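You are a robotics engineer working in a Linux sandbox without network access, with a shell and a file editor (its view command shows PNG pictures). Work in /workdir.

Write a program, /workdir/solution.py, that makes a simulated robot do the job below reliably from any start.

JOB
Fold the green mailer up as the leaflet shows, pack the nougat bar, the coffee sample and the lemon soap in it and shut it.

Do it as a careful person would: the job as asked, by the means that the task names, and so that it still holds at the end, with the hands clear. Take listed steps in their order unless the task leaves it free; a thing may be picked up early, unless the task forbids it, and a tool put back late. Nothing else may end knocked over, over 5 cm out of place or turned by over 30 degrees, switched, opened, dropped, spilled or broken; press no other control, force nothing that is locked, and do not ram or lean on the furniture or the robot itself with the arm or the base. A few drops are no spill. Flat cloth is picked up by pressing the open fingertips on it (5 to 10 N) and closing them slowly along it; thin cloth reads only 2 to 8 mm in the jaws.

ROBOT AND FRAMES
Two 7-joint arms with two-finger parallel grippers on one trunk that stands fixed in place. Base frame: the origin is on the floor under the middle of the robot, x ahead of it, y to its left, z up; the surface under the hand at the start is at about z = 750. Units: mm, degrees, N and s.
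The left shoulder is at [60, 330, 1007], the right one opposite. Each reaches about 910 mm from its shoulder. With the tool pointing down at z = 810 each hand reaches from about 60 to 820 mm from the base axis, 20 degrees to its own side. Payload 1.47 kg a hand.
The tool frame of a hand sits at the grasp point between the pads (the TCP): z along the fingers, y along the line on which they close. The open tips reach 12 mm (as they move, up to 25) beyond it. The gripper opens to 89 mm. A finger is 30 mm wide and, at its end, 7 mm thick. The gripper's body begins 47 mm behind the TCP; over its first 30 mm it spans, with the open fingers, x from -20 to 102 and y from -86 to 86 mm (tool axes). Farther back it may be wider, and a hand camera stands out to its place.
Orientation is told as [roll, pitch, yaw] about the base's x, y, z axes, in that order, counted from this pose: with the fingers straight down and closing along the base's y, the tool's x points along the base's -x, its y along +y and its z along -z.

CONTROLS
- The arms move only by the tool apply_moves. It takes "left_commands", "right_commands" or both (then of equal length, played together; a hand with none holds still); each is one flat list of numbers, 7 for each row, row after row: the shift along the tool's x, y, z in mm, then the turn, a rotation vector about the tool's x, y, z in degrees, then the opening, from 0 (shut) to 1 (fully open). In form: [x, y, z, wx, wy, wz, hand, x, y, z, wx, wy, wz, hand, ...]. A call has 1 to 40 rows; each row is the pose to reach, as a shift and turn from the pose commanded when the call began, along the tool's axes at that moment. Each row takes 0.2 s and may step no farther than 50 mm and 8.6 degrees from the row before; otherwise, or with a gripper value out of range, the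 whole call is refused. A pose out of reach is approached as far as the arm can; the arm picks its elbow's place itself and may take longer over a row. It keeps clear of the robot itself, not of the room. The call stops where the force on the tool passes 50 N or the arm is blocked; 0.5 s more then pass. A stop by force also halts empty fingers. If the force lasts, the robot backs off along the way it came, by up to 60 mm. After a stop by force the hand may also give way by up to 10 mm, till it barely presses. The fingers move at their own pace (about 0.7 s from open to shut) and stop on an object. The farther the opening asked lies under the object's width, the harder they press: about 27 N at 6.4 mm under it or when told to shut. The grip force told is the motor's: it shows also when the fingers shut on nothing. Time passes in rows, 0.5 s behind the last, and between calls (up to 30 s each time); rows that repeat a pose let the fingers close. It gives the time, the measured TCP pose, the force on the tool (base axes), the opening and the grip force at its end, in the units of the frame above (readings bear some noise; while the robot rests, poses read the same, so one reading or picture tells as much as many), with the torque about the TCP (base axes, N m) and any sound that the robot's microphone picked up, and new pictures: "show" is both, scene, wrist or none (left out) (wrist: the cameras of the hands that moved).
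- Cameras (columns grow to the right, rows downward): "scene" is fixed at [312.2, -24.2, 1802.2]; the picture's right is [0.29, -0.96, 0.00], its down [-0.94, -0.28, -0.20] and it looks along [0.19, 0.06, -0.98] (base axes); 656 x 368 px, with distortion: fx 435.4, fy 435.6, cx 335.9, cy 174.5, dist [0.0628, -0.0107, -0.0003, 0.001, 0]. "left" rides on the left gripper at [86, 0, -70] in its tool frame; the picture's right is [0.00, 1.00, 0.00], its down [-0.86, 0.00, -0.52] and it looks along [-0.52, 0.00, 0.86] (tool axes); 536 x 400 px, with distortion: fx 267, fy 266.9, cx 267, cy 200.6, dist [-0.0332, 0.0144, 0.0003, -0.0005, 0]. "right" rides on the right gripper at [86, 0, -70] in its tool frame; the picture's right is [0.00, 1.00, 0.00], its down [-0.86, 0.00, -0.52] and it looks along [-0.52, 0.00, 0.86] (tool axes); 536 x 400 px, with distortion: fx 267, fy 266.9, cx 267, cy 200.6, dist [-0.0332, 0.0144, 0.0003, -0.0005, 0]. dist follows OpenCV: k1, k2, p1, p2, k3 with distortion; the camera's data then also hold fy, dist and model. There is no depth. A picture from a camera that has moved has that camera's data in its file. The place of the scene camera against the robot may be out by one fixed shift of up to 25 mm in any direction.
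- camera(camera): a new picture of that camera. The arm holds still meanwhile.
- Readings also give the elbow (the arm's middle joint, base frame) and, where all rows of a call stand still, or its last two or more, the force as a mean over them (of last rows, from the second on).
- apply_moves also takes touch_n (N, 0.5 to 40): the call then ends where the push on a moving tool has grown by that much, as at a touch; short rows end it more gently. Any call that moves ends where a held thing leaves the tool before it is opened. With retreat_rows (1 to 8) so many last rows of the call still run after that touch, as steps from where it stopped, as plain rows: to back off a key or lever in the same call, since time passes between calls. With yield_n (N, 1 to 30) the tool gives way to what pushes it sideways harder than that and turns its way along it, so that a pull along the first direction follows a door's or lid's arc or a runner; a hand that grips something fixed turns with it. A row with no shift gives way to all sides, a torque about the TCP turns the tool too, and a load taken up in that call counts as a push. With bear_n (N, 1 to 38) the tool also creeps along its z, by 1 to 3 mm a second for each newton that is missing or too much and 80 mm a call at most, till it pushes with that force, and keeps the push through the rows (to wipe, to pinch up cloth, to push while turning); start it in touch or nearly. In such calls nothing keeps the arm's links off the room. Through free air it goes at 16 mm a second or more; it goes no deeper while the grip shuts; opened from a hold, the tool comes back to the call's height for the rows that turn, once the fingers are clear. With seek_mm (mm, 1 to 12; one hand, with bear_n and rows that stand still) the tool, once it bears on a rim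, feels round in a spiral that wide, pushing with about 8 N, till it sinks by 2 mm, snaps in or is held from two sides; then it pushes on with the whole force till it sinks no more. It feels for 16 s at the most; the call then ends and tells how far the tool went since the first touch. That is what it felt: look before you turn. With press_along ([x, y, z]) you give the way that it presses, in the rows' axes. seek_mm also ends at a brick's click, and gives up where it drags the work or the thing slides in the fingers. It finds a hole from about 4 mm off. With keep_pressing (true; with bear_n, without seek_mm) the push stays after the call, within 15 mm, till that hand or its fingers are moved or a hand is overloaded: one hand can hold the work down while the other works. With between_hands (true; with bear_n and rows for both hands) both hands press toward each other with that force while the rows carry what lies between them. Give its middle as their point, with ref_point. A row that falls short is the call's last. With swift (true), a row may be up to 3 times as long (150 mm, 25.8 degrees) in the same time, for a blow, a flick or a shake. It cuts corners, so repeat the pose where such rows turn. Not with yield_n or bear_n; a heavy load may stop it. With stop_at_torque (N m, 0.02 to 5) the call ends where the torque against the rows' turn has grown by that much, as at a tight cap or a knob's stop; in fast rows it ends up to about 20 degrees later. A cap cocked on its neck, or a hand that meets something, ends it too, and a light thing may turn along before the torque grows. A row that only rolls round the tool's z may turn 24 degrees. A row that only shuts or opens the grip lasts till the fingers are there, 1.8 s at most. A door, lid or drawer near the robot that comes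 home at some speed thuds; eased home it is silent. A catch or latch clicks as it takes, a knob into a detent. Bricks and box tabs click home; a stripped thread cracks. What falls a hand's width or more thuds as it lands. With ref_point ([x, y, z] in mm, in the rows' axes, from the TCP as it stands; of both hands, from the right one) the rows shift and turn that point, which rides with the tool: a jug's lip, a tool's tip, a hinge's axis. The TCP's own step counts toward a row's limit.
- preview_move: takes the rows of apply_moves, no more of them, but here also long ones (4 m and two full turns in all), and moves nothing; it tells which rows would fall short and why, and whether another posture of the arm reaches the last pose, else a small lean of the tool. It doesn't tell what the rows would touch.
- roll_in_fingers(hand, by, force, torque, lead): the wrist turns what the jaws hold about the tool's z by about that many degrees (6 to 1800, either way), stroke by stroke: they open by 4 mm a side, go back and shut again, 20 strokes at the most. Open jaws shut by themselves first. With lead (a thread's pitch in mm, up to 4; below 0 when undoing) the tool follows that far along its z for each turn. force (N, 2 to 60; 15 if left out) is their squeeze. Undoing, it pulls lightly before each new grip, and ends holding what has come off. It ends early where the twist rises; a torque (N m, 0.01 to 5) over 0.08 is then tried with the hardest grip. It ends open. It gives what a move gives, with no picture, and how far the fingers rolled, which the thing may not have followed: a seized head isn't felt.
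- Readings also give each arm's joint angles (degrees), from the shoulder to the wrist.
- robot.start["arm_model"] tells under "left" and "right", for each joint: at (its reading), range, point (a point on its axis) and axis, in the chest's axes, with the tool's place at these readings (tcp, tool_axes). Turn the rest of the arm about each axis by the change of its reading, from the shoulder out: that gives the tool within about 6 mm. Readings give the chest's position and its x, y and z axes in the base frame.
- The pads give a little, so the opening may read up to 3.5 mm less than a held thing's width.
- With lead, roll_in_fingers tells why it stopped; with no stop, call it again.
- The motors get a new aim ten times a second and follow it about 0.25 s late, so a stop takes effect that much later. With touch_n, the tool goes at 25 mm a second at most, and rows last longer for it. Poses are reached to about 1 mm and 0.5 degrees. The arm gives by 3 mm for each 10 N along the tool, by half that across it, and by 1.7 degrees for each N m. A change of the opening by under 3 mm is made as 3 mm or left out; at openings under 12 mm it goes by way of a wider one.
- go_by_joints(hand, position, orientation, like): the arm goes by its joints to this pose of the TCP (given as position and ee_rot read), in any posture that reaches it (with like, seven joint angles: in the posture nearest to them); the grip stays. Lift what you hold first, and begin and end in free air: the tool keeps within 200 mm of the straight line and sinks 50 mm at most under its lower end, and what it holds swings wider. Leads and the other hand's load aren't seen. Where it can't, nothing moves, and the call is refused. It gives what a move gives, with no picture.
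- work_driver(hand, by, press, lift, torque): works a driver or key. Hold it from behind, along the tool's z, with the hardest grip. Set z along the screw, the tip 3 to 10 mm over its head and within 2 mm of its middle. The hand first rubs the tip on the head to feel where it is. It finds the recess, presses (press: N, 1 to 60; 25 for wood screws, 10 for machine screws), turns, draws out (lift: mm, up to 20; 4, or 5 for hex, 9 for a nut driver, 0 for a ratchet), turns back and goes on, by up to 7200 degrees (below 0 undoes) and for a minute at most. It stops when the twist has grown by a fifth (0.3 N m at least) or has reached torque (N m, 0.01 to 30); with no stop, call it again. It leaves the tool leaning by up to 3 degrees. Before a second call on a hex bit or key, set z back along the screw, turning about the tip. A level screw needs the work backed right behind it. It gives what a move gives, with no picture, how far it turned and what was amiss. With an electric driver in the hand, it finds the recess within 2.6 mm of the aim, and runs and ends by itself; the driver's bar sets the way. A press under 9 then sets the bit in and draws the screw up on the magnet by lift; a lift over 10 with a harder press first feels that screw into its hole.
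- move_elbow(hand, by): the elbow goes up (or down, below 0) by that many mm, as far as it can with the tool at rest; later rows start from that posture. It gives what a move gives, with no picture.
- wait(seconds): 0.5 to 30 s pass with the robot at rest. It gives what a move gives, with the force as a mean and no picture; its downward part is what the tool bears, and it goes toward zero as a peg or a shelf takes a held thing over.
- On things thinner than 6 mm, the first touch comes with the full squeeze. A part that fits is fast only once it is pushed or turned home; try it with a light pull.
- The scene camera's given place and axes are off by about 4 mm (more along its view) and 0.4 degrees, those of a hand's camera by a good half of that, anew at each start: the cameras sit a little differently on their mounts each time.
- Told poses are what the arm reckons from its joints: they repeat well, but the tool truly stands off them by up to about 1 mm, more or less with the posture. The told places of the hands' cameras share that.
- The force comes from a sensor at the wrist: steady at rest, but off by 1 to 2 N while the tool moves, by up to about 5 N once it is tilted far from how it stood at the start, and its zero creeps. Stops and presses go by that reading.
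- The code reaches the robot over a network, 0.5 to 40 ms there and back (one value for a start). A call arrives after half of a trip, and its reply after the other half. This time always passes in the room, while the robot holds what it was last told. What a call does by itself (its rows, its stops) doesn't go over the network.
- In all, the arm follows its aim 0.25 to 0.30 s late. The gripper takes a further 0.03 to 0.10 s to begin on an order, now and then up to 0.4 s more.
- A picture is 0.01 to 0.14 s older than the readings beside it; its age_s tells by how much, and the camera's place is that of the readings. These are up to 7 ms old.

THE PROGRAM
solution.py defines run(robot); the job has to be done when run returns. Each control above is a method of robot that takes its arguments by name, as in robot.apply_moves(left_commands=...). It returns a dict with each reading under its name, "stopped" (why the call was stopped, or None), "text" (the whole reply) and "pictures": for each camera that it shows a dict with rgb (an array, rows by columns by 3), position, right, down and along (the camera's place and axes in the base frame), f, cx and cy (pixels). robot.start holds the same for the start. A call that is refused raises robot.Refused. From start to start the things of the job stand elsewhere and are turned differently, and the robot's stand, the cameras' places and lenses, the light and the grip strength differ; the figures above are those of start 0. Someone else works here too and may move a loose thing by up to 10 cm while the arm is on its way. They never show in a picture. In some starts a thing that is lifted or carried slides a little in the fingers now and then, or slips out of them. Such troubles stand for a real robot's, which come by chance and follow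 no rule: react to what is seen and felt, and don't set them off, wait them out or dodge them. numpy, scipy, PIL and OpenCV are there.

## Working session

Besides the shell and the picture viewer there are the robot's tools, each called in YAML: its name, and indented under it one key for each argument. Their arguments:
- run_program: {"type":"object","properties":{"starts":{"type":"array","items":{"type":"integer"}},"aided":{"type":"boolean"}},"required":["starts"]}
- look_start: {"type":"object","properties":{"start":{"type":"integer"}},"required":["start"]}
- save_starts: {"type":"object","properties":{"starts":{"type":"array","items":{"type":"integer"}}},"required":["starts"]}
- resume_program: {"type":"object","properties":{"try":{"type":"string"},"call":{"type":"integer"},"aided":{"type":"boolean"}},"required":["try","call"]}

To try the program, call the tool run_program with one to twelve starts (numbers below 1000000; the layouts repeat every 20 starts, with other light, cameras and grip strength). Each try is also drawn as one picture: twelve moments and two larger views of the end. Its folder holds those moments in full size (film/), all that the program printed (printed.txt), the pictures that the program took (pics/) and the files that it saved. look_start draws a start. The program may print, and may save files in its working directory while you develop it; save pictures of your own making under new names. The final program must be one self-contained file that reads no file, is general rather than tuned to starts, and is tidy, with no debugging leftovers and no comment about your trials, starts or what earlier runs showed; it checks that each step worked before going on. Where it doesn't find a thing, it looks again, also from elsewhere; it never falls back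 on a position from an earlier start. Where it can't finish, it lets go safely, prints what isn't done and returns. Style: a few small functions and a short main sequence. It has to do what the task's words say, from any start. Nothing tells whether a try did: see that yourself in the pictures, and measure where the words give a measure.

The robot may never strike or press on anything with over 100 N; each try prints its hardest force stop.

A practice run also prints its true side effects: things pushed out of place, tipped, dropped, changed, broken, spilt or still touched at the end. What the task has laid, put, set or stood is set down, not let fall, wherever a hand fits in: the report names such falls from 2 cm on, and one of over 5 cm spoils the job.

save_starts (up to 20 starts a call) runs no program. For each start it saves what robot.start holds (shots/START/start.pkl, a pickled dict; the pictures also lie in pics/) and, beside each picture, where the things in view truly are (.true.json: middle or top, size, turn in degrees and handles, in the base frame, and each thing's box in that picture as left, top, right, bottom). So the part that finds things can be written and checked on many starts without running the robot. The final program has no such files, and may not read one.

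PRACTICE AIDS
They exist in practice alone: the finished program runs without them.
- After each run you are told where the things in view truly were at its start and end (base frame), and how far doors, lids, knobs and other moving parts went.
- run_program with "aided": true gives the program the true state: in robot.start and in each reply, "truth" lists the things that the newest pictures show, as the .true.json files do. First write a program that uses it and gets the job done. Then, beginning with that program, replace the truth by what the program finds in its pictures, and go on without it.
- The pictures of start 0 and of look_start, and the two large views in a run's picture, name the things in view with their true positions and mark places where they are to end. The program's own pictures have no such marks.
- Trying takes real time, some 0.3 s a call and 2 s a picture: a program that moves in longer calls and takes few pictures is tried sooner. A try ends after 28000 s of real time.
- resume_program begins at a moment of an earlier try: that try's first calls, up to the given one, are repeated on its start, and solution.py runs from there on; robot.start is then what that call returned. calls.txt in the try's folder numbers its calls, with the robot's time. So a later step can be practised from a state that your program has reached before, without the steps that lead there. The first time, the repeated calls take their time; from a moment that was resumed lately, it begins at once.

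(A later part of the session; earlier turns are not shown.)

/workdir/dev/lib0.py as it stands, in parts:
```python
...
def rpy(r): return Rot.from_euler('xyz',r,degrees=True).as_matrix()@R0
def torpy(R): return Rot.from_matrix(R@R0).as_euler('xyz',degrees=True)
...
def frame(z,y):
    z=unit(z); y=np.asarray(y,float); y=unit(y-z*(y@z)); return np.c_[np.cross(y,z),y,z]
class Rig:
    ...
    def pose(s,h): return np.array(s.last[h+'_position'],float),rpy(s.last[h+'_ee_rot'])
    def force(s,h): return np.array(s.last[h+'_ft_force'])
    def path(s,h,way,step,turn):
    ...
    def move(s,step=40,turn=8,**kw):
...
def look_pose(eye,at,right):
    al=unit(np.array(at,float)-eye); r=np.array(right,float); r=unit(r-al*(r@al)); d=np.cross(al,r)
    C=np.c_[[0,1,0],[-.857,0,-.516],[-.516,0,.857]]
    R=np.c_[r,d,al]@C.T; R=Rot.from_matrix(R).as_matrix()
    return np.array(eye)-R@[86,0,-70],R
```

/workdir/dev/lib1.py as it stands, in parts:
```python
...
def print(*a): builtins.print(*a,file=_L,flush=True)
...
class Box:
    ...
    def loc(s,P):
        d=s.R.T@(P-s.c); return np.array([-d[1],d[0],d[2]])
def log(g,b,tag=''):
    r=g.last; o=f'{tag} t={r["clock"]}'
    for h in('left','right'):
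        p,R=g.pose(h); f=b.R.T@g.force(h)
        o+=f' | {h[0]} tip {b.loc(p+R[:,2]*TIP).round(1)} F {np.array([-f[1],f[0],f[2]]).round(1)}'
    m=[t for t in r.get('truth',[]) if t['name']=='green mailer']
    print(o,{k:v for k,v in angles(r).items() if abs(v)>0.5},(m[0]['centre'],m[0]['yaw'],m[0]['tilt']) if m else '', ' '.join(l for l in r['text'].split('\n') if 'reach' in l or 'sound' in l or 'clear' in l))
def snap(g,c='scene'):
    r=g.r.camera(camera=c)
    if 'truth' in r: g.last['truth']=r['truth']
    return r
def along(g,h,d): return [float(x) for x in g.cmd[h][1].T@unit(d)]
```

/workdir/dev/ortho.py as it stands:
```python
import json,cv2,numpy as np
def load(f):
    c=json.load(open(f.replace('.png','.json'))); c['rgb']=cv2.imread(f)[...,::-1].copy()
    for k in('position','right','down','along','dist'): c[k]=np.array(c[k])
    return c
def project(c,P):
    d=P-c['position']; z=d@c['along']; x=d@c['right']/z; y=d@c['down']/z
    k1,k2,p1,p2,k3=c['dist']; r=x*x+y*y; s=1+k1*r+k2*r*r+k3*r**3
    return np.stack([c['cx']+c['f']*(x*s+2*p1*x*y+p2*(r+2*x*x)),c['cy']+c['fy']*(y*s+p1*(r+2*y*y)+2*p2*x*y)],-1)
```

```bash
cd /workdir; d=$(ls -d runs/*|tail -1); cut -c1-250 $d/log.txt
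```

```text
 t=3.2 | l tip [-60.3  29.4   7.5] F [-0.   0.1 -0.1] | r tip [  54.8 -135.5    9.3] F [-0.1  0.2  0.4] {} ([495.0, 72.0, 751.0], -56.0, 0) 
STOP stopped in row 7 (right hand): the force on the tool changed by as much as was asked; the commanded pose now lies on the row's line, as far along as the tool got
 t=5.2 | l tip [-60.4  29.4   7.6] F [0.1 0.2 0. ] | r tip [  56.1 -136.2    0.1] F [ 0.1 -0.1  0.3] {} ([495.0, 72.0, 751.0], -56.0, 0) 
 t=7.3 | l tip [-58.8  30.5   3. ] F [-6.6 -4.7 24.1] | r tip [  55.1 -136.     0.1] F [-0.  0.  0.] {} ([497.0, 71.0, 751.0], -56.0, 0) 
 t=8.1 | l tip [-58.8  30.6   3.1] F [-6.5 -4.9 24.3] | r tip [  53.6 -131.2    0.3] F [-0.   0.  -0.1] {} ([497.0, 71.0, 751.0], -56.0, 0) 
 t=9.8 | l tip [-58.   33.    3.3] F [-4.7 -1.6 24.9] | r tip [  56.1 -125.8    0. ] F [ 3.2 -9.8  4.1] {} ([501.0, 73.0, 751.0], -55.0, 0) 
0 t=11.2 | l tip [-57.9  33.9   3.1] F [-4.6 -0.4 24.3] | r tip [  56.7 -123.8    0.4] F [ 3.6 -7.2 -0.2] {} ([502.0, 73.0, 751.0], -54.0, 0) 
1 t=12.5 | l tip [-57.9  34.8   3.1] F [-4.1  0.9 23.6] | r tip [  57.2 -121.7    2.1] F [ 5.1 -8.9 -0.4] {'front wall': 1.7} ([503.0, 74.0, 751.0], -54.0, 0) 
2 t=13.9 | l tip [-57.6  35.5   3.3] F [-5.5  1.3 25.5] | r tip [  57.3 -119.8    4.6] F [ 4.6 -8.6 -1. ] {'front wall': 3.7} ([505.0, 75.0, 751.0], -53.0, 0) 
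3 t=15.2 | l tip [-57.3  35.9   3.2] F [-5.2  1.9 25.7] | r tip [  53.8 -110.4   10. ] F [ 0.1  0.1 -0.1] {'front wall': 1.0} ([506.0, 75.0, 751.0], -53.0, 0) 
 t=15.2 | l tip [-57.3  35.9   3.2] F [-5.2  1.9 25.7] | r tip [  53.8 -110.4   10. ] F [ 0.1  0.1 -0.1] {'front wall': 1.0} ([506.0, 75.0, 751.0], -53.0, 0) 
-110 t=17.0 | l tip [-57.3  35.9   3.2] F [-5.1  2.1 25.4] | r tip [  55.4 -109.1   25.3] F [ 0.1  0.2 -0.2] {'front wall': 1.0} ([506.0, 75.0, 751.0], -53.0, 0) 
-100 t=18.4 | l tip [-57.3  35.9   3.2] F [-5.1  2.  25.4] | r tip [ 55.4 -99.3  25.5] F [-0.1  0.1 -0.2] {'front wall': 1.0} ([506.0, 75.0, 751.0], -53.0, 0) 
-90 t=19.7 | l tip [-57.2  35.8   3.2] F [-4.7  2.1 25. ] | r tip [ 55.6 -89.9  25.1] F [ 0.1 -0.2 -0.2] {'front wall': 1.0} ([506.0, 75.0, 751.0], -53.0, 0) 
-80 t=21.1 | l tip [-57.2  35.8   3.2] F [-4.7  2.1 25.5] | r tip [ 55.3 -79.9  24.8] F [-0.1  0.1 -0.1] {'front wall': 1.0} ([506.0, 75.0, 751.0], -53.0, 0) 
-75 t=22.0 | l tip [-57.2  35.9   2.9] F [-4.   2.5 24.5] | r tip [ 56.2 -74.5  25.1] F [ 0.2 -0.  -0.2] {'front wall': 1.0} ([506.0, 75.0, 751.0], -53.0, 0) 
back t=25.4 | l tip [-57.2  35.9   2.9] F [-4.7  2.2 25.2] | r tip [  55.7 -140.1   20.2] F [-0.2  0.1  0. ] {'front wall': 1.0} ([506.0, 75.0, 751.0], -53.0, 0) 
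 t=35.9 | l tip [-57.   35.8   2.9] F [-4.3  2.2 25. ] | r tip [  55.6 -139.9   20.2] F [-0.2  0.1  0.1] {'front wall': 1.0} ([506.0, 74.0, 751.0], -53.0, 0) 
-70 t=39.5 | l tip [-56.9  35.7   2.9] F [-4.3  2.  24.6] | r tip [ 55.4 -69.7  30.1] F [-0.3 -0.2 -0.2] {'front wall': 1.0} ([506.0, 74.0, 751.0], -53.0, 0) 
back t=41.6 | l tip [-56.9  35.7   2.9] F [-4.5  2.2 24.7] | r tip [  55.5 -130.    30.3] F [-0.2 -0.1 -0.1] {'front wall': 1.0} ([506.0, 74.0, 751.0], -53.0, 0) 
-65 t=44.8 | l tip [-56.7  35.7   2.9] F [-4.5  1.7 25.1] | r tip [ 55.5 -64.6  29.8] F [-0.   0.   0.2] {'front wall': 1.0} ([506.0, 74.0, 751.0], -53.0, 0) 
back t=47.1 | l tip [-56.7  35.7   2.9] F [-4.1  2.2 24.6] | r tip [  56.2 -129.5   30.1] F [-0.1  0.2 -0.2] {'front wall': 1.0} ([506.0, 74.0, 751.0], -53.0, 0) 
-60 t=50.5 | l tip [-56.7  35.8   3.4] F [-4.3  1.6 25.2] | r tip [ 55.4 -59.8  30. ] F [-0.3 -0.1 -0.1] {'front wall': 1.0} ([506.0, 74.0, 751.0], -53.0, 0) 
back t=52.8 | l tip [-56.7  35.8   3.4] F [-4.2  1.9 24.8] | r tip [  55.6 -129.6   30. ] F [-0.   0.  -0.1] {'front wall': 1.0} ([506.0, 74.0, 751.0], -53.0, 0) 
-55 t=56.4 | l tip [-56.6  35.8   3.4] F [-4.2  1.6 25.1] | r tip [ 55.8 -54.9  30.3] F [-0.4  0.1 -0.1] {'front wall': 1.0} ([506.0, 74.0, 751.0], -53.0, 0) 
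back t=59.0 | l tip [-56.5  35.7   3.4] F [-4.1  1.9 24.5] | r tip [  55.7 -129.8   29.6] F [-0.1  0.2  0. ] {'front wall': 1.0} ([506.0, 74.0, 751.0], -53.0, 0) 
-50 t=62.9 | l tip [-56.5  35.7   3.4] F [-3.5  1.6 24.8] | r tip [ 55.4 -49.7  30.5] F [-0.1  0.1  0. ] {'front wall': 1.0} ([506.0, 74.0, 751.0], -53.0, 0) 
back t=65.7 | l tip [-56.4  35.6   3.4] F [-3.8  2.1 24.5] | r tip [  55.7 -129.6   29.8] F [-0.2  0.4  0. ] {'front wall': 1.0} ([506.0, 74.0, 751.0], -53.0, 0) 
```

```bash
cd /workdir; cat >> dev/lib1.py <<'E'
def reach(op): return 12+12.5*np.sqrt(max(0,1-(op/89.)**2))**0.8
def ori(b,ydir,lean=(0,0)):
    """y axis (box u,v) and lean of the tool's top toward (u,v) in degrees"""
    y=b.R@[ydir[1],-ydir[0],0]; R=frame([0,0,-1],y)
    l=b.R@[lean[1],-lean[0],0]
    return Rot.from_rotvec(np.cross([0,0,1],l),degrees=True).as_matrix()@R
def pt(b,P,R,off,g): return (b.p(*P)-R@np.array(off,float),R,g)
E
cat > dev/e2.py <<'E'
def run(robot):
    g=Rig(robot); b=Box(robot.start['truth'])
    RL=ori(b,(1,0),(0,15)); RR=ori(b,(0,1),(0,-5))
    print(torpy(RL),torpy(RR))
    g.move(left=[([400,300,1000],rpy([0,0,90])),([450,250,950],RL)],right=[([400,-250,950],RR)]); log(g,b)
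    off=[0,-44.4,12]
    g.move(left=[pt(b,(-30,45,100),RL,[0,0,12],1),pt(b,(-30,45,12),RL,[0,0,12],1)]); log(g,b)
    g.move(right=[pt(b,(-35,-122,80),RR,off,1),pt(b,(-35,-122,8),RR,off,1)],show='scene'); log(g,b); print(g.last['text'])
    g.move(right=[pt(b,(-35,-122,-5),RR,off,1)],touch_n=2,step=2); log(g,b)
    g.move(left=[(None,None)]*8,bear_n=25,keep_pressing=True,press_along=along(g,'left',[0,0,-1])); log(g,b)
    d=along(g,'right',b.R@[1,0,0])
    def lg(t):
        p,R=g.pose('right'); log(g,b,str(t)+str(b.loc(p+R@off).round(1)))
    lg('')
    g.move(right=[(None,None)]*6,bear_n=8,press_along=d); lg('')
    for k in range(12):
        g.move(right=[(g.cmd['right'][0]+[0,0,2.5],None)],step=1.3,bear_n=8,press_along=d); lg(k)
        if np.linalg.norm(g.force('right'))<1.5: break
    snap(g); lg('')
E
cat dev/lib0.py dev/lib1.py dev/e2.py > solution.py
```

```text
(no output)
```

run_program:
  starts: [19]
  aided: true

```text
start 19: the program ran to its end; ended at 28 s after 19 calls; force stops 0; side effects: sample box is still touched; sample box front is still touched; sample box back is still touched; picture: runs/007_start19/film.png
truly, at the start (base frame, mm): green mailer middle [435.0, 9.0, 751.0], turned -84.0 degrees; nougat bar middle [524.0, 352.0, 767.0], turned 99.0 degrees; green mailer inside top [439.0, 10.0, 753.0], turned -84.0 degrees; coffee sample middle [514.0, -423.0, 767.0], turned 5.0 degrees; lemon soap middle [499.0, -332.0, 767.0], turned 14.0 degrees; green mailer left outer wall middle [421.0, 131.0, 751.0], turned to -0.0 degrees (shut 90.0, open 0.0); green mailer left back ear middle [508.0, 134.0, 751.0], turned to 0.0 degrees (shut 90.0, open 0.0); green mailer left wall top middle [418.0, 163.0, 751.0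], turned to 0.0 degrees (shut 90.0, open 0.0); green mailer left inner wall middle [414.0, 195.0, 751.0], turned to 0.0 degrees (shut 90.0, open 0.0); green mailer back wall middle [522.0, 19.0, 751.0], turned to -0.0 degrees (shut 90.0, open 0.0); green mailer left front ear middle [336.0, 115.0, 751.0], turned to -0.0 degrees (shut 90.0, open 0.0); green mailer front wall middle [348.0, 0.0, 751.0], turned to 0.0 degrees (shut 90.0, open 0.0); green mailer left lid wing middle [598.0, 131.0, 751.0], turned to 0.0 degrees (shut 90.0, open 0.0); green mailer lid middle [608.0, 28.0, 751.0], turned to -0.0 degrees (shut 90.0, open 0.0); green mailer right inner wall middle [455.0, -176.0, 751.0], turned to 0.0 degrees (shut 90.0, open 0.0); green mailer right outer wall middle [448.0, -112.0, 751.0], turned to -0.0 degrees (shut 90.0, open 0.0)
truly, at the end (base frame, mm): green mailer middle [440.0, 8.0, 760.0], turned -84.0 degrees; nougat bar middle [524.0, 352.0, 767.0], turned 99.0 degrees; green mailer inside top [445.0, 8.0, 761.0], turned -84.0 degrees; coffee sample middle [514.0, -423.0, 767.0], turned 5.0 degrees; lemon soap middle [499.0, -332.0, 767.0], turned 14.0 degrees; green mailer front wall middle [354.0, -1.0, 774.0], turned to 4.0 degrees (shut 90.0, open 0.0); green mailer back wall middle [527.0, 17.0, 751.0], turned to 8.1 degrees (shut 90.0, open 0.0); green mailer left front ear middle [343.0, 114.0, 774.0], turned to -0.0 degrees (shut 90.0, open 0.0); green mailer left back ear middle [514.0, 132.0, 751.0], turned to 0.1 degrees (shut 90.0, open 0.0); green mailer left outer wall middle [428.0, 130.0, 760.0], turned to 1.3 degrees (shut 90.0, open 0.0); green mailer lid middle [613.0, 26.0, 752.0], turned to -0.0 degrees (shut 90.0, open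 0.0); green mailer left wall top middle [424.0, 162.0, 761.0], turned to -0.0 degrees (shut 90.0, open 0.0); green mailer left lid wing middle [604.0, 129.0, 752.0], turned to 0.0 degrees (shut 90.0, open 0.0); green mailer right back ear middle [538.0, -98.0, 752.0], turned to 0.0 degrees (shut 90.0, open 0.0); green mailer right front ear middle [368.0, -116.0, 774.0], turned to -0.0 degrees (shut 90.0, open 0.0); green mailer right outer wall middle [453.0, -114.0, 760.0], turned to 1.0 degrees (shut 90.0, open 0.0)
truly, parts that move: green mailer left outer wall turns from 90 (shut) to 0 (open) degrees: -0 at the start, -0 to 1.3 on the way, 1.3 at the end; green mailer left back ear turns from 90 (shut) to 0 (open) degrees: 0 at the start, 0 to 0.1 on the way, 0.1 at the end; green mailer left wall top turns from 90 (shut) to 0 (open) degrees: 0 at the start, 0 to 0 on the way, -0 at the end; green mailer left inner wall turns from 90 (shut) to 0 (open) degrees: 0 at the start, 0 to 0 on the way, 0 at the end; green mailer back wall turns from 90 (shut) to 0 (open) degrees: -0 at the start, -0 to 8.1 on the way, 8.1 at the end; green mailer left front ear turns from 90 (shut) to 0 (open) degrees: -0 at the start, -0 to -0 on the way, -0 at the end; green mailer front wall turns from 90 (shut) to 0 (open) degrees: 0 at the start, 0 to 4 on the way, 4 at the end; green mailer left lid wing turns from 90 (shut) to 0 (open) degrees: 0 at the start, 0 to 0 on the way, 0 at the end
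```

```bash
cd /workdir; d=$(ls -d runs/*|tail -1); cut -c1-250 $d/log.txt | grep -v "^\(chest\|left_\|right_\)"
```

```text
[   0.  -15. -174.] [  5.   0. -84.]
 t=5.6 | l tip [-238.7   33.3  175.9] F [ 0.1 -0.4  0.2] | r tip [254.1 -60.  175.5] F [-0.1  0.   0.1] {} ([435.0, 9.0, 751.0], -84.0, 0) 
 t=8.0 | l tip [-30.2  42.1  -0.4] F [ 0.3 -0.   0.2] | r tip [254.1 -60.  175.6] F [-0.3  0.  -0.2] {} ([435.0, 9.0, 751.0], -84.0, 0) 
 t=10.5 | l tip [-30.6  42.    0. ] F [ 0.1 -0.   0.1] | r tip [-35.  -76.4  -0.4] F [-0.1  0.3  0.2] {} ([435.0, 9.0, 751.0], -84.0, 0) 
clock: 10.5
right joints allow a turn about the tool's z of: [260.0, -170.0]
STOP stopped in row 6 (right hand): the force on the tool changed by as much as was asked; the commanded pose now lies on the row's line, as far along as the tool got
 t=12.2 | l tip [-30.6  42.    0. ] F [0.  0.1 0.1] | r tip [-34.5 -76.8  -8.1] F [-0.2  0.4  0.5] {} ([435.0, 9.0, 751.0], -84.0, 0) 
 t=14.4 | l tip [-28.4  43.9  -6.1] F [-5.9 -7.4 24.5] | r tip [-34.7 -77.2  -8. ] F [ 0.1 -0.  -0.2] {} ([436.0, 8.0, 752.0], -84.0, 0) 
[ -34.7 -122.5    0.6] t=14.4 | l tip [-28.4  43.9  -6.1] F [-5.9 -7.4 24.5] | r tip [-34.7 -77.2  -8. ] F [ 0.1 -0.  -0.2] {} ([436.0, 8.0, 752.0], -84.0, 0) 
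[ -34.7 -113.1    0.2] t=16.1 | l tip [-27.5  46.3  -6.5] F [-3.4 -2.6 24.4] | r tip [-34.9 -67.8  -8.8] F [ 0.9 -7.3  2.1] {} ([439.0, 8.0, 752.0], -84.0, 0) 
0[ -34.7 -112.6    2.3] t=17.1 | l tip [-27.4  46.7  -6.5] F [-3.1 -2.3 23.9] | r tip [-34.8 -67.3  -6.7] F [ 0.8 -7.6 -0.2] {'back wall': 0.7} ([439.0, 8.0, 752.0], -84.0, 1) 
1[ -34.7 -112.4    4.1] t=18.1 | l tip [-27.3  46.9  -6.6] F [-2.9 -2.1 24.3] | r tip [-34.9 -67.1  -4.9] F [ 0.7 -7.4 -0.4] {'back wall': 1.4} ([439.0, 8.0, 753.0], -84.0, 1) 
2[ -34.5 -112.     5.9] t=19.0 | l tip [-27.1  46.9  -6.2] F [-2.7 -1.8 23.9] | r tip [-34.6 -66.7  -3.1] F [ 0.7 -7.2 -0.4] {'back wall': 1.8} ([439.0, 8.0, 753.0], -84.0, 2) 
3[ -34.5 -112.     8.7] t=20.0 | l tip [-27.1  47.   -6.2] F [-2.8 -1.5 23.8] | r tip [-34.6 -66.7  -0.3] F [ 0.5 -6.9 -0.2] {'front wall': 0.7, 'back wall': 2.6} ([439.0, 8.0, 754.0], -84.0, 3) 
4[ -34.5 -111.6   11.2] t=20.9 | l tip [-27.1  47.1  -6.2] F [-2.8 -1.4 23.6] | r tip [-34.7 -66.3   2.2] F [ 0.5 -6.9 -0.2] {'front wall': 1.2, 'back wall': 3.3, 'left outer wall': 0.6} ([440.0, 8.0, 755.0], -84.0, 3) 
5[ -34.6 -111.    13.9] t=21.9 | l tip [-27.2  47.2  -6.2] F [-2.8 -1.3 23.7] | r tip [-34.8 -65.7   4.9] F [ 1.5 -8.6  0. ] {'front wall': 1.7, 'back wall': 4.0, 'left outer wall': 0.7} ([440.0, 8.0, 756.0], -84.0, 4) 
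6[ -34.6 -110.8   17. ] t=22.8 | l tip [-27.2  47.2  -6.2] F [-2.6 -1.2 23.7] | r tip [-34.8 -65.6   8. ] F [ 0.6 -7.5  0. ] {'front wall': 2.1, 'back wall': 4.8, 'left outer wall': 0.9} ([440.0, 8.0, 756.0], -84.0, 5) 
7[ -34.5 -110.5   19.3] t=23.8 | l tip [-27.2  47.3  -6.2] F [-2.8 -1.2 23.7] | r tip [-34.6 -65.2  10.3] F [ 0.1 -7.4 -0.2] {'front wall': 2.5, 'back wall': 5.5, 'left outer wall': 0.9, 'right outer wall': 0.6} ([440.0, 8.0, 757.0], -84.0, 5) 
8[ -34.6 -110.4   21.8] t=24.7 | l tip [-27.2  47.3  -6.2] F [-2.7 -0.9 23.5] | r tip [-34.7 -65.1  12.8] F [ 0.3 -7.6  0.3] {'front wall': 2.9, 'back wall': 6.2, 'left outer wall': 1.0, 'right outer wall': 0.7} ([440.0, 8.0, 758.0], -84.0, 6) 
9[ -34.6 -110.    23.7] t=25.7 | l tip [-27.2  47.3  -6.2] F [-2.5 -1.2 23.5] | r tip [-34.7 -64.7  14.7] F [ 0.  -7.4 -0.2] {'front wall': 3.1, 'back wall': 6.7, 'left outer wall': 1.1, 'right outer wall': 0.8} ([440.0, 8.0, 758.0], -84.0, 7) 
10[ -34.6 -109.3   27.3] t=26.6 | l tip [-27.1  47.4  -6.2] F [-2.6 -0.9 23.5] | r tip [-34.7 -64.1  18.3] F [ 0.4 -7.3 -0.1] {'front wall': 3.7, 'back wall': 7.7, 'left outer wall': 1.3, 'right outer wall': 0.9} ([440.0, 8.0, 759.0], -84.0, 8) 
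11[ -34.7 -109.    29. ] t=27.6 | l tip [-27.1  47.4  -6.2] F [-2.6 -0.9 23.5] | r tip [-34.8 -63.8  20. ] F [ 0.4 -7.3  0. ] {'front wall': 4.0, 'back wall': 8.1, 'left outer wall': 1.3, 'right outer wall': 1.0} ([440.0, 8.0, 760.0], -84.0, 8) 
[ -34.7 -109.    29. ] t=27.6 | l tip [-27.1  47.4  -6.2] F [-2.6 -0.9 23.5] | r tip [-34.8 -63.8  20. ] F [ 0.4 -7.3  0. ] {'front wall': 4.0, 'back wall': 8.1, 'left outer wall': 1.3, 'right outer wall': 1.0} ([440.0, 8.0, 760.0], -84.0, 8) 
```

```bash
cd /workdir; cat > dev/e2.py <<'E'
def run(robot):
    g=Rig(robot); b=Box(robot.start['truth'])
    RL=ori(b,(1,0),(0,15)); RR=ori(b,(0,1),(0,-5))
    g.move(left=[([400,300,1000],rpy([0,0,90])),([450,250,950],RL)],right=[([400,-250,950],RR)])
    off=[0,-44.4,12]
    g.move(left=[pt(b,(-30,22,100),RL,[0,0,12],1),pt(b,(-30,22,12),RL,[0,0,12],1)]); log(g,b)
    g.move(right=[pt(b,(-35,-122,80),RR,off,1),pt(b,(-35,-122,8),RR,off,1)],show='scene'); log(g,b); print(g.last['text'])
    g.move(right=[pt(b,(-35,-122,-5),RR,off,1)],touch_n=2,step=2); log(g,b)
    g.move(left=[(None,None)]*8,bear_n=30,keep_pressing=True,press_along=along(g,'left',[0,0,-1])); log(g,b)
    d=along(g,'right',b.R@[1,0,0])
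    def lg(t):
        p,R=g.pose('right'); log(g,b,str(t)+str(b.loc(p+R@off).round(1)))
    g.move(right=[(None,None)]*6,bear_n=9,press_along=d); lg('')
    a0=0
    for a in list(range(3,31,3))+[35,40,45]:
        t0,t=np.radians([a0,a]); a0=a
        g.move(right=[(g.cmd['right'][0]+b.R@[57*(np.cos(t0)-np.cos(t)),0,57*(np.sin(t)-np.sin(t0))],None)],step=1.6,bear_n=9,press_along=along(g,'right',b.R@[np.cos(t),0,-np.sin(t)])); lg(a)
        if np.linalg.norm(g.force('right'))<1.5: break
    g.cmd['right'][0]=g.pose('right')[0]
    g.move(right=[(g.cmd['right'][0]+b.R@[-25,0,0],None)],step=3); lg('off')
    g.last=robot.wait(seconds=10); lg('wait')
    g.move(right=[(g.cmd['right'][0]+b.R@[0,0,60],None)],step=20); snap(g); lg('')
E
cat dev/lib0.py dev/lib1.py dev/e2.py > solution.py; cat > dev/L <<'E'
#!/bin/bash
d=$(ls -d /workdir/runs/*|tail -1); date; echo $d; cut -c1-${1:-250} $d/log.txt | grep -v "^\(chest\|left_\|right_\)"
E
chmod +x dev/L
```

```text
(no output)
```

run_program:
  starts: [19]
  aided: true

```text
start 19: the program ran to its end; ended at 43 s after 23 calls; force stops 0; side effects: none; picture: runs/008_start19/film.png
truly, at the start (base frame, mm): green mailer middle [435.0, 9.0, 751.0], turned -84.0 degrees; nougat bar middle [524.0, 352.0, 767.0], turned 99.0 degrees; green mailer inside top [439.0, 10.0, 753.0], turned -84.0 degrees; coffee sample middle [514.0, -423.0, 767.0], turned 5.0 degrees; lemon soap middle [499.0, -332.0, 767.0], turned 14.0 degrees; green mailer left outer wall middle [421.0, 131.0, 751.0], turned to -0.0 degrees (shut 90.0, open 0.0); green mailer left back ear middle [508.0, 134.0, 751.0], turned to 0.0 degrees (shut 90.0, open 0.0); green mailer left wall top middle [418.0, 163.0, 751.0],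 turned to 0.0 degrees (shut 90.0, open 0.0); green mailer left inner wall middle [414.0, 195.0, 751.0], turned to 0.0 degrees (shut 90.0, open 0.0); green mailer back wall middle [522.0, 19.0, 751.0], turned to -0.0 degrees (shut 90.0, open 0.0); green mailer left front ear middle [336.0, 115.0, 751.0], turned to -0.0 degrees (shut 90.0, open 0.0); green mailer front wall middle [348.0, 0.0, 751.0], turned to 0.0 degrees (shut 90.0, open 0.0); green mailer left lid wing middle [598.0, 131.0, 751.0], turned to 0.0 degrees (shut 90.0, open 0.0); green mailer lid middle [608.0, 28.0, 751.0], turned to -0.0 degrees (shut 90.0, open 0.0); green mailer right inner wall middle [455.0, -176.0, 751.0], turned to 0.0 degrees (shut 90.0, open 0.0); green mailer right outer wall middle [448.0, -112.0, 751.0], turned to -0.0 degrees (shut 90.0, open 0.0)
truly, at the end (base frame, mm): green mailer middle [444.0, 4.0, 752.0], turned -83.0 degrees; nougat bar middle [524.0, 352.0, 767.0], turned 99.0 degrees; green mailer inside top [448.0, 5.0, 753.0], turned -83.0 degrees; coffee sample middle [514.0, -423.0, 767.0], turned 5.0 degrees; lemon soap middle [499.0, -332.0, 767.0], turned 14.0 degrees; green mailer front wall middle [357.0, -6.0, 752.0], turned to 0.0 degrees (shut 90.0, open 0.0); green mailer back wall middle [531.0, 14.0, 752.0], turned to 0.0 degrees (shut 90.0, open 0.0); green mailer left front ear middle [344.0, 110.0, 752.0], turned to 0.0 degrees (shut 90.0, open 0.0); green mailer left outer wall middle [430.0, 126.0, 752.0], turned to 0.2 degrees (shut 90.0, open 0.0); green mailer left back ear middle [517.0, 129.0, 752.0], turned to 0.0 degrees (shut 90.0, open 0.0); green mailer left wall top middle [426.0, 158.0, 752.0], turned to -0.0 degrees (shut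 90.0, open 0.0); green mailer right outer wall middle [458.0, -117.0, 752.0], turned to -0.0 degrees (shut 90.0, open 0.0); green mailer lid middle [617.0, 24.0, 752.0], turned to 0.0 degrees (shut 90.0, open 0.0); green mailer right back ear middle [543.0, -101.0, 752.0], turned to 0.0 degrees (shut 90.0, open 0.0); green mailer right front ear middle [371.0, -121.0, 752.0], turned to 0.2 degrees (shut 90.0, open 0.0); green mailer left inner wall middle [422.0, 190.0, 752.0], turned to -0.0 degrees (shut 90.0, open 0.0)
truly, parts that move: green mailer left outer wall turns from 90 (shut) to 0 (open) degrees: -0 at the start, -0 to 0.4 on the way, 0.2 at the end; green mailer left back ear turns from 90 (shut) to 0 (open) degrees: 0 at the start, 0 to 0 on the way, 0 at the end; green mailer left wall top turns from 90 (shut) to 0 (open) degrees: 0 at the start, 0 to 0 on the way, -0 at the end; green mailer left inner wall turns from 90 (shut) to 0 (open) degrees: 0 at the start, 0 to 0 on the way, -0 at the end; green mailer back wall turns from 90 (shut) to 0 (open) degrees: -0 at the start, -0 to 0.6 on the way, 0 at the end; green mailer left front ear turns from 90 (shut) to 0 (open) degrees: -0 at the start, -0 to -0 on the way, 0 at the end; green mailer front wall turns from 90 (shut) to 0 (open) degrees: 0 at the start, 0 to 12 on the way, 0 at the end; green mailer left lid wing turns from 90 (shut) to 0 (open) degrees: 0 at the start, 0 to 0 on the way, 0 at the end
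```

```bash
cd /workdir; dev/L
```

```text
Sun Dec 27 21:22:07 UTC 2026
/workdir/runs/008_start19
 t=8.0 | l tip [-29.9  18.1  -0.7] F [ 0.3 -0.2  0. ] | r tip [254.1 -60.  175.5] F [-0.3  0.1 -0.2] {} ([435.0, 9.0, 751.0], -84.0, 0) 
 t=10.7 | l tip [-31.1  18.9  -0.2] F [-0.5 -0.1  0.1] | r tip [-34.8 -76.5  -0.5] F [ 0.   0.3 -0.5] {} ([435.0, 9.0, 751.0], -84.0, 0) 
clock: 10.7
right joints allow a turn about the tool's z of: [260.0, -170.0]
STOP stopped in row 6 (right hand): the force on the tool changed by as much as was asked; the commanded pose now lies on the row's line, as far along as the tool got
 t=12.4 | l tip [-30.4  18.9   0.1] F [ 0.1 -0.2  0.1] | r tip [-35.2 -77.   -8.2] F [ 0.2 -0.   0.8] {} ([435.0, 9.0, 751.0], -84.0, 0) 
 t=14.6 | l tip [-28.2  20.8  -6.5] F [-5.7 -8.7 29.3] | r tip [-35.3 -77.3  -8.1] F [0.1 0.1 0. ] {} ([436.0, 8.0, 751.0], -84.0, 0) 
[ -34.6 -112.8    0.1] t=16.4 | l tip [-27.6  23.5  -6.6] F [-4.1 -5.4 29.1] | r tip [-34.8 -67.6  -8.9] F [ 1.1 -7.8  2.6] {} ([439.0, 8.0, 751.0], -84.0, 0) 
3[ -34.3 -112.     2.1] t=17.3 | l tip [-27.4  23.8  -6.6] F [-3.2 -4.1 28.2] | r tip [-34.5 -66.7  -6.8] F [ 0.3 -7.2 -0.6] {'front wall': 1.6} ([440.0, 8.0, 751.0], -84.0, 0) 
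6[ -34.2 -111.3    4.3] t=18.3 | l tip [-27.3  24.3  -6.6] F [-3.4 -2.8 29.6] | r tip [-34.4 -66.   -4.7] F [ 1.2 -7.9 -0.8] {'front wall': 3.8} ([440.0, 8.0, 751.0], -84.0, 0) 
9[ -34.3 -111.1    6.5] t=19.2 | l tip [-27.2  24.6  -6.6] F [-3.3 -2.7 29.2] | r tip [-34.5 -65.8  -2.5] F [ 0.1 -8.6 -1.1] {'front wall': 6.1} ([440.0, 8.0, 751.0], -84.0, 0) 
12[ -34.1 -110.3    9.2] t=20.2 | l tip [-27.3  25.   -6.6] F [-3.3 -2.5 29.3] | r tip [-34.3 -65.1   0.2] F [ 0.6 -8.7 -1.4] {'front wall': 8.7} ([441.0, 8.0, 751.0], -84.0, 0) 
15[ -33.5 -109.7   10.6] t=21.1 | l tip [-27.1  25.4  -6.4] F [-2.7 -1.5 29.2] | r tip [-33.6 -64.5   1.3] F [-1.  -7.2 -6. ] {'front wall': 9.9} ([441.0, 7.0, 752.0], -84.0, 0) 
18[ -33.4 -108.6   11. ] t=22.1 | l tip [-26.9  26.5  -6.5] F [-1.7  0.7 27.7] | r tip [-33.6 -63.5   1.6] F [-1.1 -8.9 -7.6] {'front wall': 10.6} ([442.0, 7.0, 752.0], -84.0, 0) 
21[ -32.8 -107.1   11.8] t=23.1 | l tip [-26.7  27.4  -6.4] F [-1.4  2.3 28.8] | r tip [-33.  -62.    2.2] F [  0.2 -10.5  -9.2] {'front wall': 11.2} ([443.0, 7.0, 752.0], -83.0, 0) 
24[ -32.7 -106.4   13.1] t=24.0 | l tip [-26.8  28.7  -6.2] F [-0.6  4.6 28. ] | r tip [-33.  -61.3   3.2] F [ -0.4 -11.6 -12.1] {'front wall': 11.4} ([445.0, 7.0, 752.0], -84.0, 0) 
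27[ -32.2 -104.4   13.3] t=25.0 | l tip [-26.5  30.   -6.1] F [-1.   6.3 28.8] | r tip [-32.5 -59.4   3.3] F [ -0.4 -13.3 -13.1] {'front wall': 11.9} ([446.0, 7.0, 752.0], -84.0, 0) 
30[ -32.1 -103.1   13.9] t=25.9 | l tip [-26.5  31.2  -6.1] F [-0.6  8.1 29.3] | r tip [-32.5 -58.1   3.8] F [ -0.7 -14.6 -14.3] {'front wall': 11.9} ([447.0, 7.0, 752.0], -84.0, 0) 
35[ -32.2 -100.4   14.9] t=27.3 | l tip [-26.7  34.   -6.1] F [ 0.2 12.8 29.2] | r tip [-32.6 -55.4   4.6] F [ -0.9 -18.8 -16.4] {'front wall': 12.0, 'back wall': 0.6} ([450.0, 7.0, 752.0], -84.0, 1) 
40[-32.  -95.2  13.9] t=28.5 | l tip [-26.8  34.   -5.9] F [ 1.1 15.7 28.5] | r tip [-32.5 -50.    4.7] F [ -1.8 -14.6 -15.8] {} ([450.0, 7.0, 751.0], -84.0, 0) right hand out of reach, approached as far as the arm can: row 1 (row 1: the arm would me
45[-32.1 -94.3  13.5] t=29.5 | l tip [-27.2  34.1  -5.8] F [ 1.2 16.4 28.2] | r tip [-32.7 -49.1   4.5] F [ -1.8 -16.4 -14.7] {} ([450.0, 7.0, 751.0], -84.0, 0) right hand out of reach, approached as far as the arm can: row 1 (row 1: the arm would me
off[ -31.9 -109.5   18. ] t=31.8 | l tip [-24.8  27.   -6.5] F [ 0.8  2.2 31.7] | r tip [-31.9 -64.8   6.7] F [ -1.    1.8 -24. ] {} ([445.0, 5.0, 751.0], -83.0, 0) 
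wait[ -32.  -109.6   18. ] t=42.3 | l tip [-25.   26.7  -6.4] F [ 1.3  1.5 30.4] | r tip [-32.  -64.9   6.8] F [ -1.    1.2 -23.8] {} ([444.0, 5.0, 751.0], -83.0, 0) 
STOP stopped in row 3 (left hand): the held thing left the tool; the commanded pose is now the measured one
[ -25.3 -120.2   41.4] t=43.5 | l tip [-18.8  26.3   5.8] F [0.2 3.2 5.2] | r tip [-25.1 -76.6  26.4] F [ 0.5 -1.8 -6. ] {} ([444.0, 4.0, 752.0], -83.0, 0) 
```

```bash
cd /workdir; cat > dev/e3.py <<'E'
import pickle
def run(robot):
    g=Rig(robot); b=Box(robot.start['truth'])
    p,R=look_pose(np.array([380,40,1200.]),[380,40,800],[0,1,0])
    g.move(right=[([400,-300,1100],None)])
    RA=frame([0,-1,0],[1,0,0])
    print(torpy(RA))
    g.move(left=[([400,100,950],rpy([-45,0,0])),([380,-30,900],rpy([-80,0,0]))]); print(g.last['text'])
    g.move(right=[(p,R)]); print(g.last['text'])
    out=[]
    R1=g.cmd['left'][1]
    for a,op in [(0,1),(-90,1),(-90,.5),(-90,0),(0,0)]:
        Rn=R1@Rot.from_euler('z',a,degrees=True).as_matrix()
        g.move(left=[(None,Rn,op)]*5); log(g,b)
        out.append((g.pose('left'),g.last['left_opening'],robot.camera(camera='right')['pictures']['right']))
    pickle.dump(out,open('g.pkl','wb'))
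    g.move(right=[([400,-300,1100],rpy([0,0,0]))]); g.move(left=[([400,100,950],rpy([0,0,0]))]); g.move(left=[([430,0,800],None)])
    for op in [0,.1,.2,.35,.5,.65,.8,.9,1]:
        g.move(left=[([430,0,785],None,op)]*3)
        g.move(left=[([430,0,750],None,op)],touch_n=2,step=2); print(op,g.last['left_opening'],g.last['left_position'])
E
cat dev/lib0.py dev/lib1.py dev/e3.py > solution.py
```

```text
(no output)
```

run_program:
  starts: [19]
  aided: true

```text
start 19: the program ran to its end; ended at 55 s after 34 calls; force stops 0; side effects: none; picture: runs/009_start19/film.png
truly, at the start (base frame, mm): green mailer middle [435.0, 9.0, 751.0], turned -84.0 degrees; nougat bar middle [524.0, 352.0, 767.0], turned 99.0 degrees; green mailer inside top [439.0, 10.0, 753.0], turned -84.0 degrees; coffee sample middle [514.0, -423.0, 767.0], turned 5.0 degrees; lemon soap middle [499.0, -332.0, 767.0], turned 14.0 degrees; green mailer left outer wall middle [421.0, 131.0, 751.0], turned to -0.0 degrees (shut 90.0, open 0.0); green mailer left back ear middle [508.0, 134.0, 751.0], turned to 0.0 degrees (shut 90.0, open 0.0); green mailer left wall top middle [418.0, 163.0, 751.0], turned to 0.0 degrees (shut 90.0, open 0.0); green mailer left inner wall middle [414.0, 195.0, 751.0], turned to 0.0 degrees (shut 90.0, open 0.0); green mailer back wall middle [522.0, 19.0, 751.0], turned to -0.0 degrees (shut 90.0, open 0.0); green mailer left front ear middle [336.0, 115.0, 751.0], turned to -0.0 degrees (shut 90.0, open 0.0); green mailer front wall middle [348.0, 0.0, 751.0], turned to 0.0 degrees (shut 90.0, open 0.0); green mailer left lid wing middle [598.0, 131.0, 751.0], turned to 0.0 degrees (shut 90.0, open 0.0); green mailer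 lid middle [608.0, 28.0, 751.0], turned to -0.0 degrees (shut 90.0, open 0.0); green mailer right inner wall middle [455.0, -176.0, 751.0], turned to 0.0 degrees (shut 90.0, open 0.0); green mailer right outer wall middle [448.0, -112.0, 751.0], turned to -0.0 degrees (shut 90.0, open 0.0)
truly, at the end (base frame, mm): green mailer middle [435.0, 9.0, 751.0], turned -84.0 degrees; nougat bar middle [524.0, 352.0, 767.0], turned 99.0 degrees; green mailer inside top [439.0, 9.0, 753.0], turned -84.0 degrees; coffee sample middle [514.0, -423.0, 767.0], turned 5.0 degrees; lemon soap middle [499.0, -332.0, 767.0], turned 14.0 degrees; green mailer front wall middle [348.0, -1.0, 752.0], turned to 0.0 degrees (shut 90.0, open 0.0); green mailer back wall middle [523.0, 19.0, 752.0], turned to 0.0 degrees (shut 90.0, open 0.0); green mailer right outer wall middle [449.0, -113.0, 752.0], turned to 0.0 degrees (shut 90.0, open 0.0); green mailer left outer wall middle [422.0, 131.0, 752.0], turned to 0.0 degrees (shut 90.0, open 0.0); green mailer right front ear middle [362.0, -116.0, 752.0], turned to 0.0 degrees (shut 90.0, open 0.0); green mailer right back ear middle [534.0, -97.0, 752.0], turned to 0.0 degrees (shut 90.0, open 0.0); green mailer right wall top middle [452.0, -145.0, 752.0], turned to -0.0 degrees (shut 90.0, open 0.0); green mailer left front ear middle [336.0, 115.0, 752.0], turned to 0.0 degrees (shut 90.0, open 0.0); green mailer left back ear middle [509.0, 134.0, 752.0], turned to 0.0 degrees (shut 90.0, open 0.0); green mailer left wall top middle [418.0, 163.0, 752.0], turned to -0.0 degrees (shut 90.0, open 0.0); green mailer right inner wall middle [456.0, -177.0, 752.0], turned to -0.0 degrees (shut 90.0, open 0.0)
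truly, parts that move: green mailer left outer wall turns from 90 (shut) to 0 (open) degrees: -0 at the start, -0 to -0 on the way, 0 at the end; green mailer left back ear turns from 90 (shut) to 0 (open) degrees: 0 at the start, 0 to 0 on the way, 0 at the end; green mailer left wall top turns from 90 (shut) to 0 (open) degrees: 0 at the start, 0 to 0 on the way, -0 at the end; green mailer left inner wall turns from 90 (shut) to 0 (open) degrees: 0 at the start, 0 to 0 on the way, 0 at the end; green mailer back wall turns from 90 (shut) to 0 (open) degrees: -0 at the start, -0 to -0 on the way, 0 at the end; green mailer left front ear turns from 90 (shut) to 0 (open) degrees: -0 at the start, -0 to -0 on the way, 0 at the end; green mailer front wall turns from 90 (shut) to 0 (open) degrees: 0 at the start, 0 to 0 on the way, 0 at the end; green mailer left lid wing turns from 90 (shut) to 0 (open) degrees: 0 at the start, 0 to 0 on the way, 0 at the end
```

```bash
cd /workdir; dev/L | grep -v STOP; python3 - <<'E'
import sys,pickle,glob; sys.path.insert(0,'dev')
from ortho import *
d=sorted(glob.glob('runs/*'))[-1]
O=pickle.load(open(d+'/g.pkl','rb')); S=2.5; out=[]
for i,((p,R),op,c) in enumerate(O[:4]):
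    ax=0 if i in(0,4) else 1
    A,Z=np.meshgrid(np.arange(-120,120,1/S),np.arange(-200,40,1/S))
    P=p+A[...,None]*R[:,ax]+Z[...,None]*R[:,2]; m=project(c,P).astype(np.float32)
    im=cv2.remap(c['rgb'],m[...,0],m[...,1],cv2.INTER_CUBIC); im=(255*(im/255)**0.6).astype(np.uint8)
    for u in range(-120,120,20):
        x=int((u+120)*S); cv2.line(im,(x,0),(x,im.shape[0]),(120,120,200),1); cv2.putText(im,str(u),(x+2,12),0,.4,(255,255,0))
    for v in range(-200,40,20):
        y=int((v+200)*S); cv2.line(im,(0,y),(im.shape[1],y),(120,120,200),1); cv2.putText(im,str(v),(2,y-2),0,.4,(255,255,0))
    out.append(im)
cv2.imwrite('v/a.png',np.vstack([np.hstack(out[:2]),np.hstack(out[2:])])[...,::-1])
E
```

```text
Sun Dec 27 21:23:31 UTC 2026
/workdir/runs/009_start19
[-90. -90.   0.]
clock: 3.9
left joints allow a turn about the tool's z of: [50.0, -360.0]
clock: 6.9
right joints allow a turn about the tool's z of: [330.0, -30.0]
 t=8.4 | l tip [ 56.7 -61.3 145.6] F [ 0.1 -0.7  0.4] | r tip [-34.  -27.  324.4] F [ 0.4 -0.   0.2] {} ([435.0, 9.0, 751.0], -84.0, 0) 
 t=12.2 | l tip [ 56.8 -61.8 145.8] F [ 0.  -0.6  0.3] | r tip [-34.  -27.  324.4] F [0.3 0.3 0.1] {} ([435.0, 9.0, 751.0], -84.0, 0) 
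 t=14.2 | l tip [ 56.8 -61.8 145.8] F [ 0.  -0.7  0.3] | r tip [-33.9 -27.  324.4] F [0.3 0.2 0. ] {} ([435.0, 9.0, 751.0], -84.0, 0) 
 t=16.1 | l tip [ 56.8 -61.8 145.8] F [ 0.1 -0.6  0.4] | r tip [-33.9 -27.  324.4] F [0.3 0.2 0.4] {} ([435.0, 9.0, 751.0], -84.0, 0) 
 t=19.9 | l tip [ 56.7 -61.3 145.6] F [ 0.1 -0.7  0.5] | r tip [-34.  -27.  324.4] F [0.3 0.3 0.3] {} ([435.0, 9.0, 751.0], -84.0, 0) 
0 0.0 [429.6, -0.5, 777.4]
0.1 8.0 [430.9, 0.6, 778.0]
0.2 18.1 [429.4, 0.3, 778.2]
0.35 30.8 [430.3, 0.3, 777.8]
0.5 44.0 [430.4, 0.1, 776.8]
0.65 58.0 [429.2, -0.4, 774.6]
0.8 71.3 [430.5, -0.4, 771.4]
0.9 79.9 [430.2, 0.7, 768.7]
1 88.8 [429.6, -0.5, 765.1]
```

View /workdir/v/a.png

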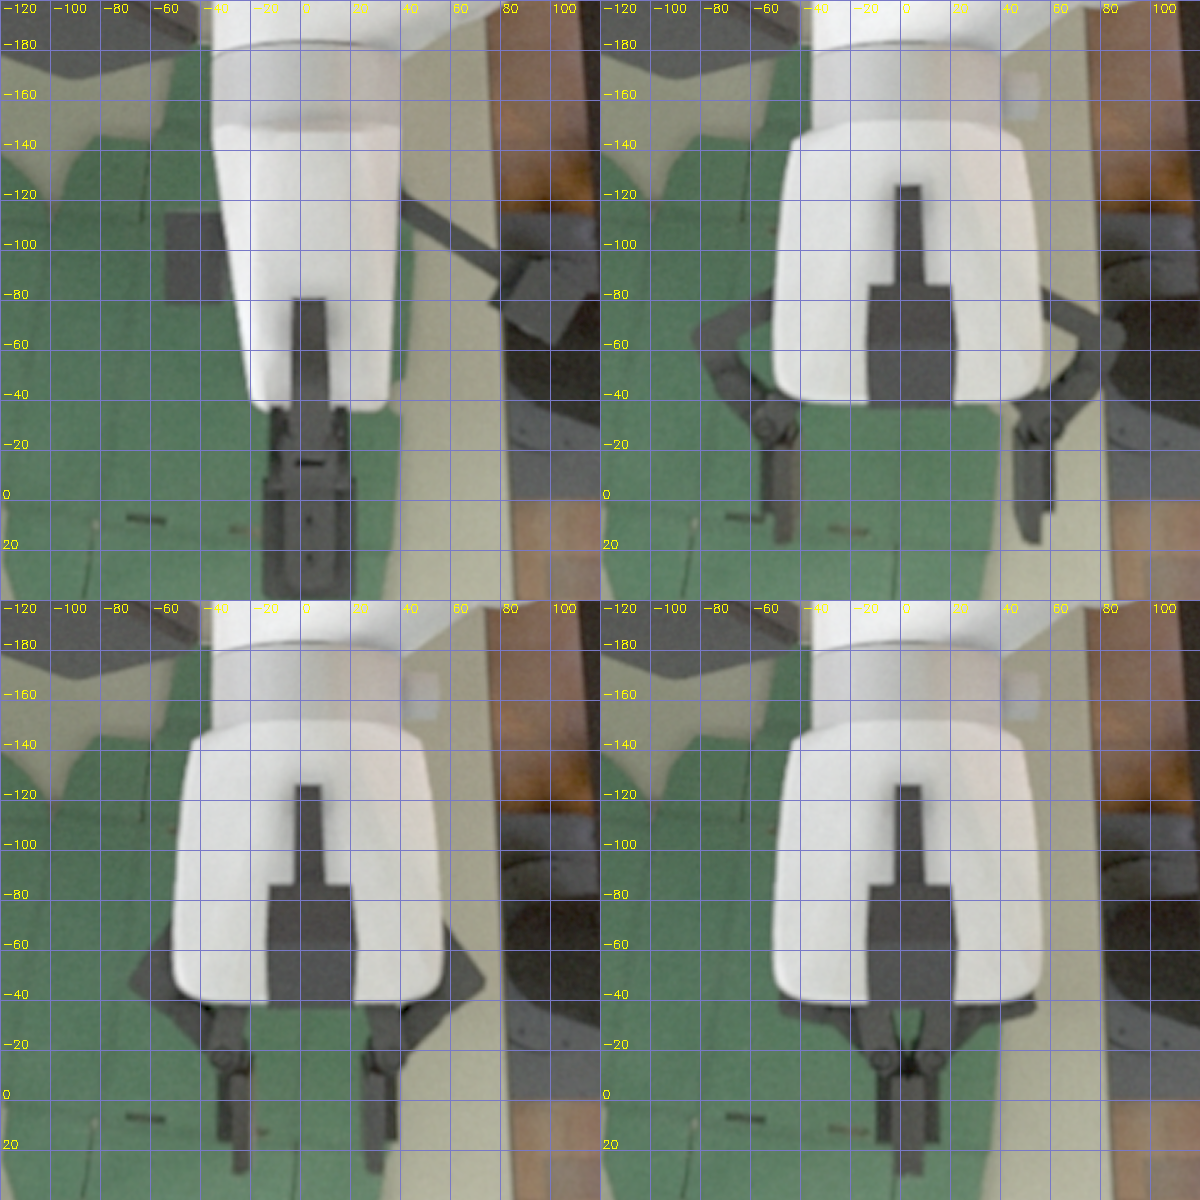

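```bash
cd /workdir; cat > dev/e2.py <<'E'
def run(robot):
    g=Rig(robot); b=Box(robot.start['truth'])
    RL=ori(b,(1,0),(0,8)); RR=ori(b,(0,1),(0,-3))
    g.move(left=[([400,300,1000],rpy([0,0,90])),([450,250,950],RL,.5)],right=[([400,-250,950],RR,0)])
    off=[0,6.5,24.5]
    g.move(right=[pt(b,(0,-150,80),RR,off,0),pt(b,(0,-150,5),RR,off,0)])
    g.move(right=[(None,None)]*6,bear_n=8); log(g,b)
    for k in range(3):
        g.move(right=[(g.cmd['right'][0]+b.R@[0,-4,0],None)],step=1,bear_n=8); log(g,b,'drag')
    g.cmd['right'][0]=g.pose('right')[0]
    g.move(right=[pt(b,(0,-150,15),RR,off,0),pt(b,(0,-122,8),RR,off,0)])
    g.move(left=[pt(b,(0,25,100),RL,[0,0,24],.5),pt(b,(0,25,10),RL,[0,0,24],.5)]); log(g,b)
    g.move(right=[pt(b,(0,-122,-5),RR,off,0)],touch_n=2,step=2); log(g,b)
    g.move(right=[pt(b,(20,-122,0),RR,off,0)])
    g.move(left=[(None,None)]*8,bear_n=30,keep_pressing=True,press_along=along(g,'left',[0,0,-1])); log(g,b)
    d=along(g,'right',b.R@[1,0,0])
    def lg(t):
        p,R=g.pose('right'); log(g,b,str(t)+str(b.loc(p+R@off).round(1)))
    g.move(right=[(None,None)]*6,bear_n=9,press_along=d); lg('')
    a0=0
    for a in list(range(3,31,3))+[35,40,45]:
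        t0,t=np.radians([a0,a]); a0=a
        g.move(right=[(g.cmd['right'][0]+b.R@[57*(np.cos(t0)-np.cos(t)),0,57*(np.sin(t)-np.sin(t0))],None)],step=1.6,bear_n=9,press_along=along(g,'right',b.R@[np.cos(t),0,-np.sin(t)])); lg(a)
        if np.linalg.norm(g.force('right'))<1.5: break
    g.cmd['right'][0]=g.pose('right')[0]
    g.move(right=[(g.cmd['right'][0]+b.R@[-25,0,0],None)],step=3); lg('off')
    g.last=robot.wait(seconds=10); lg('wait')
E
cat dev/lib0.py dev/lib1.py dev/e2.py > solution.py
```

```text
(no output)
```

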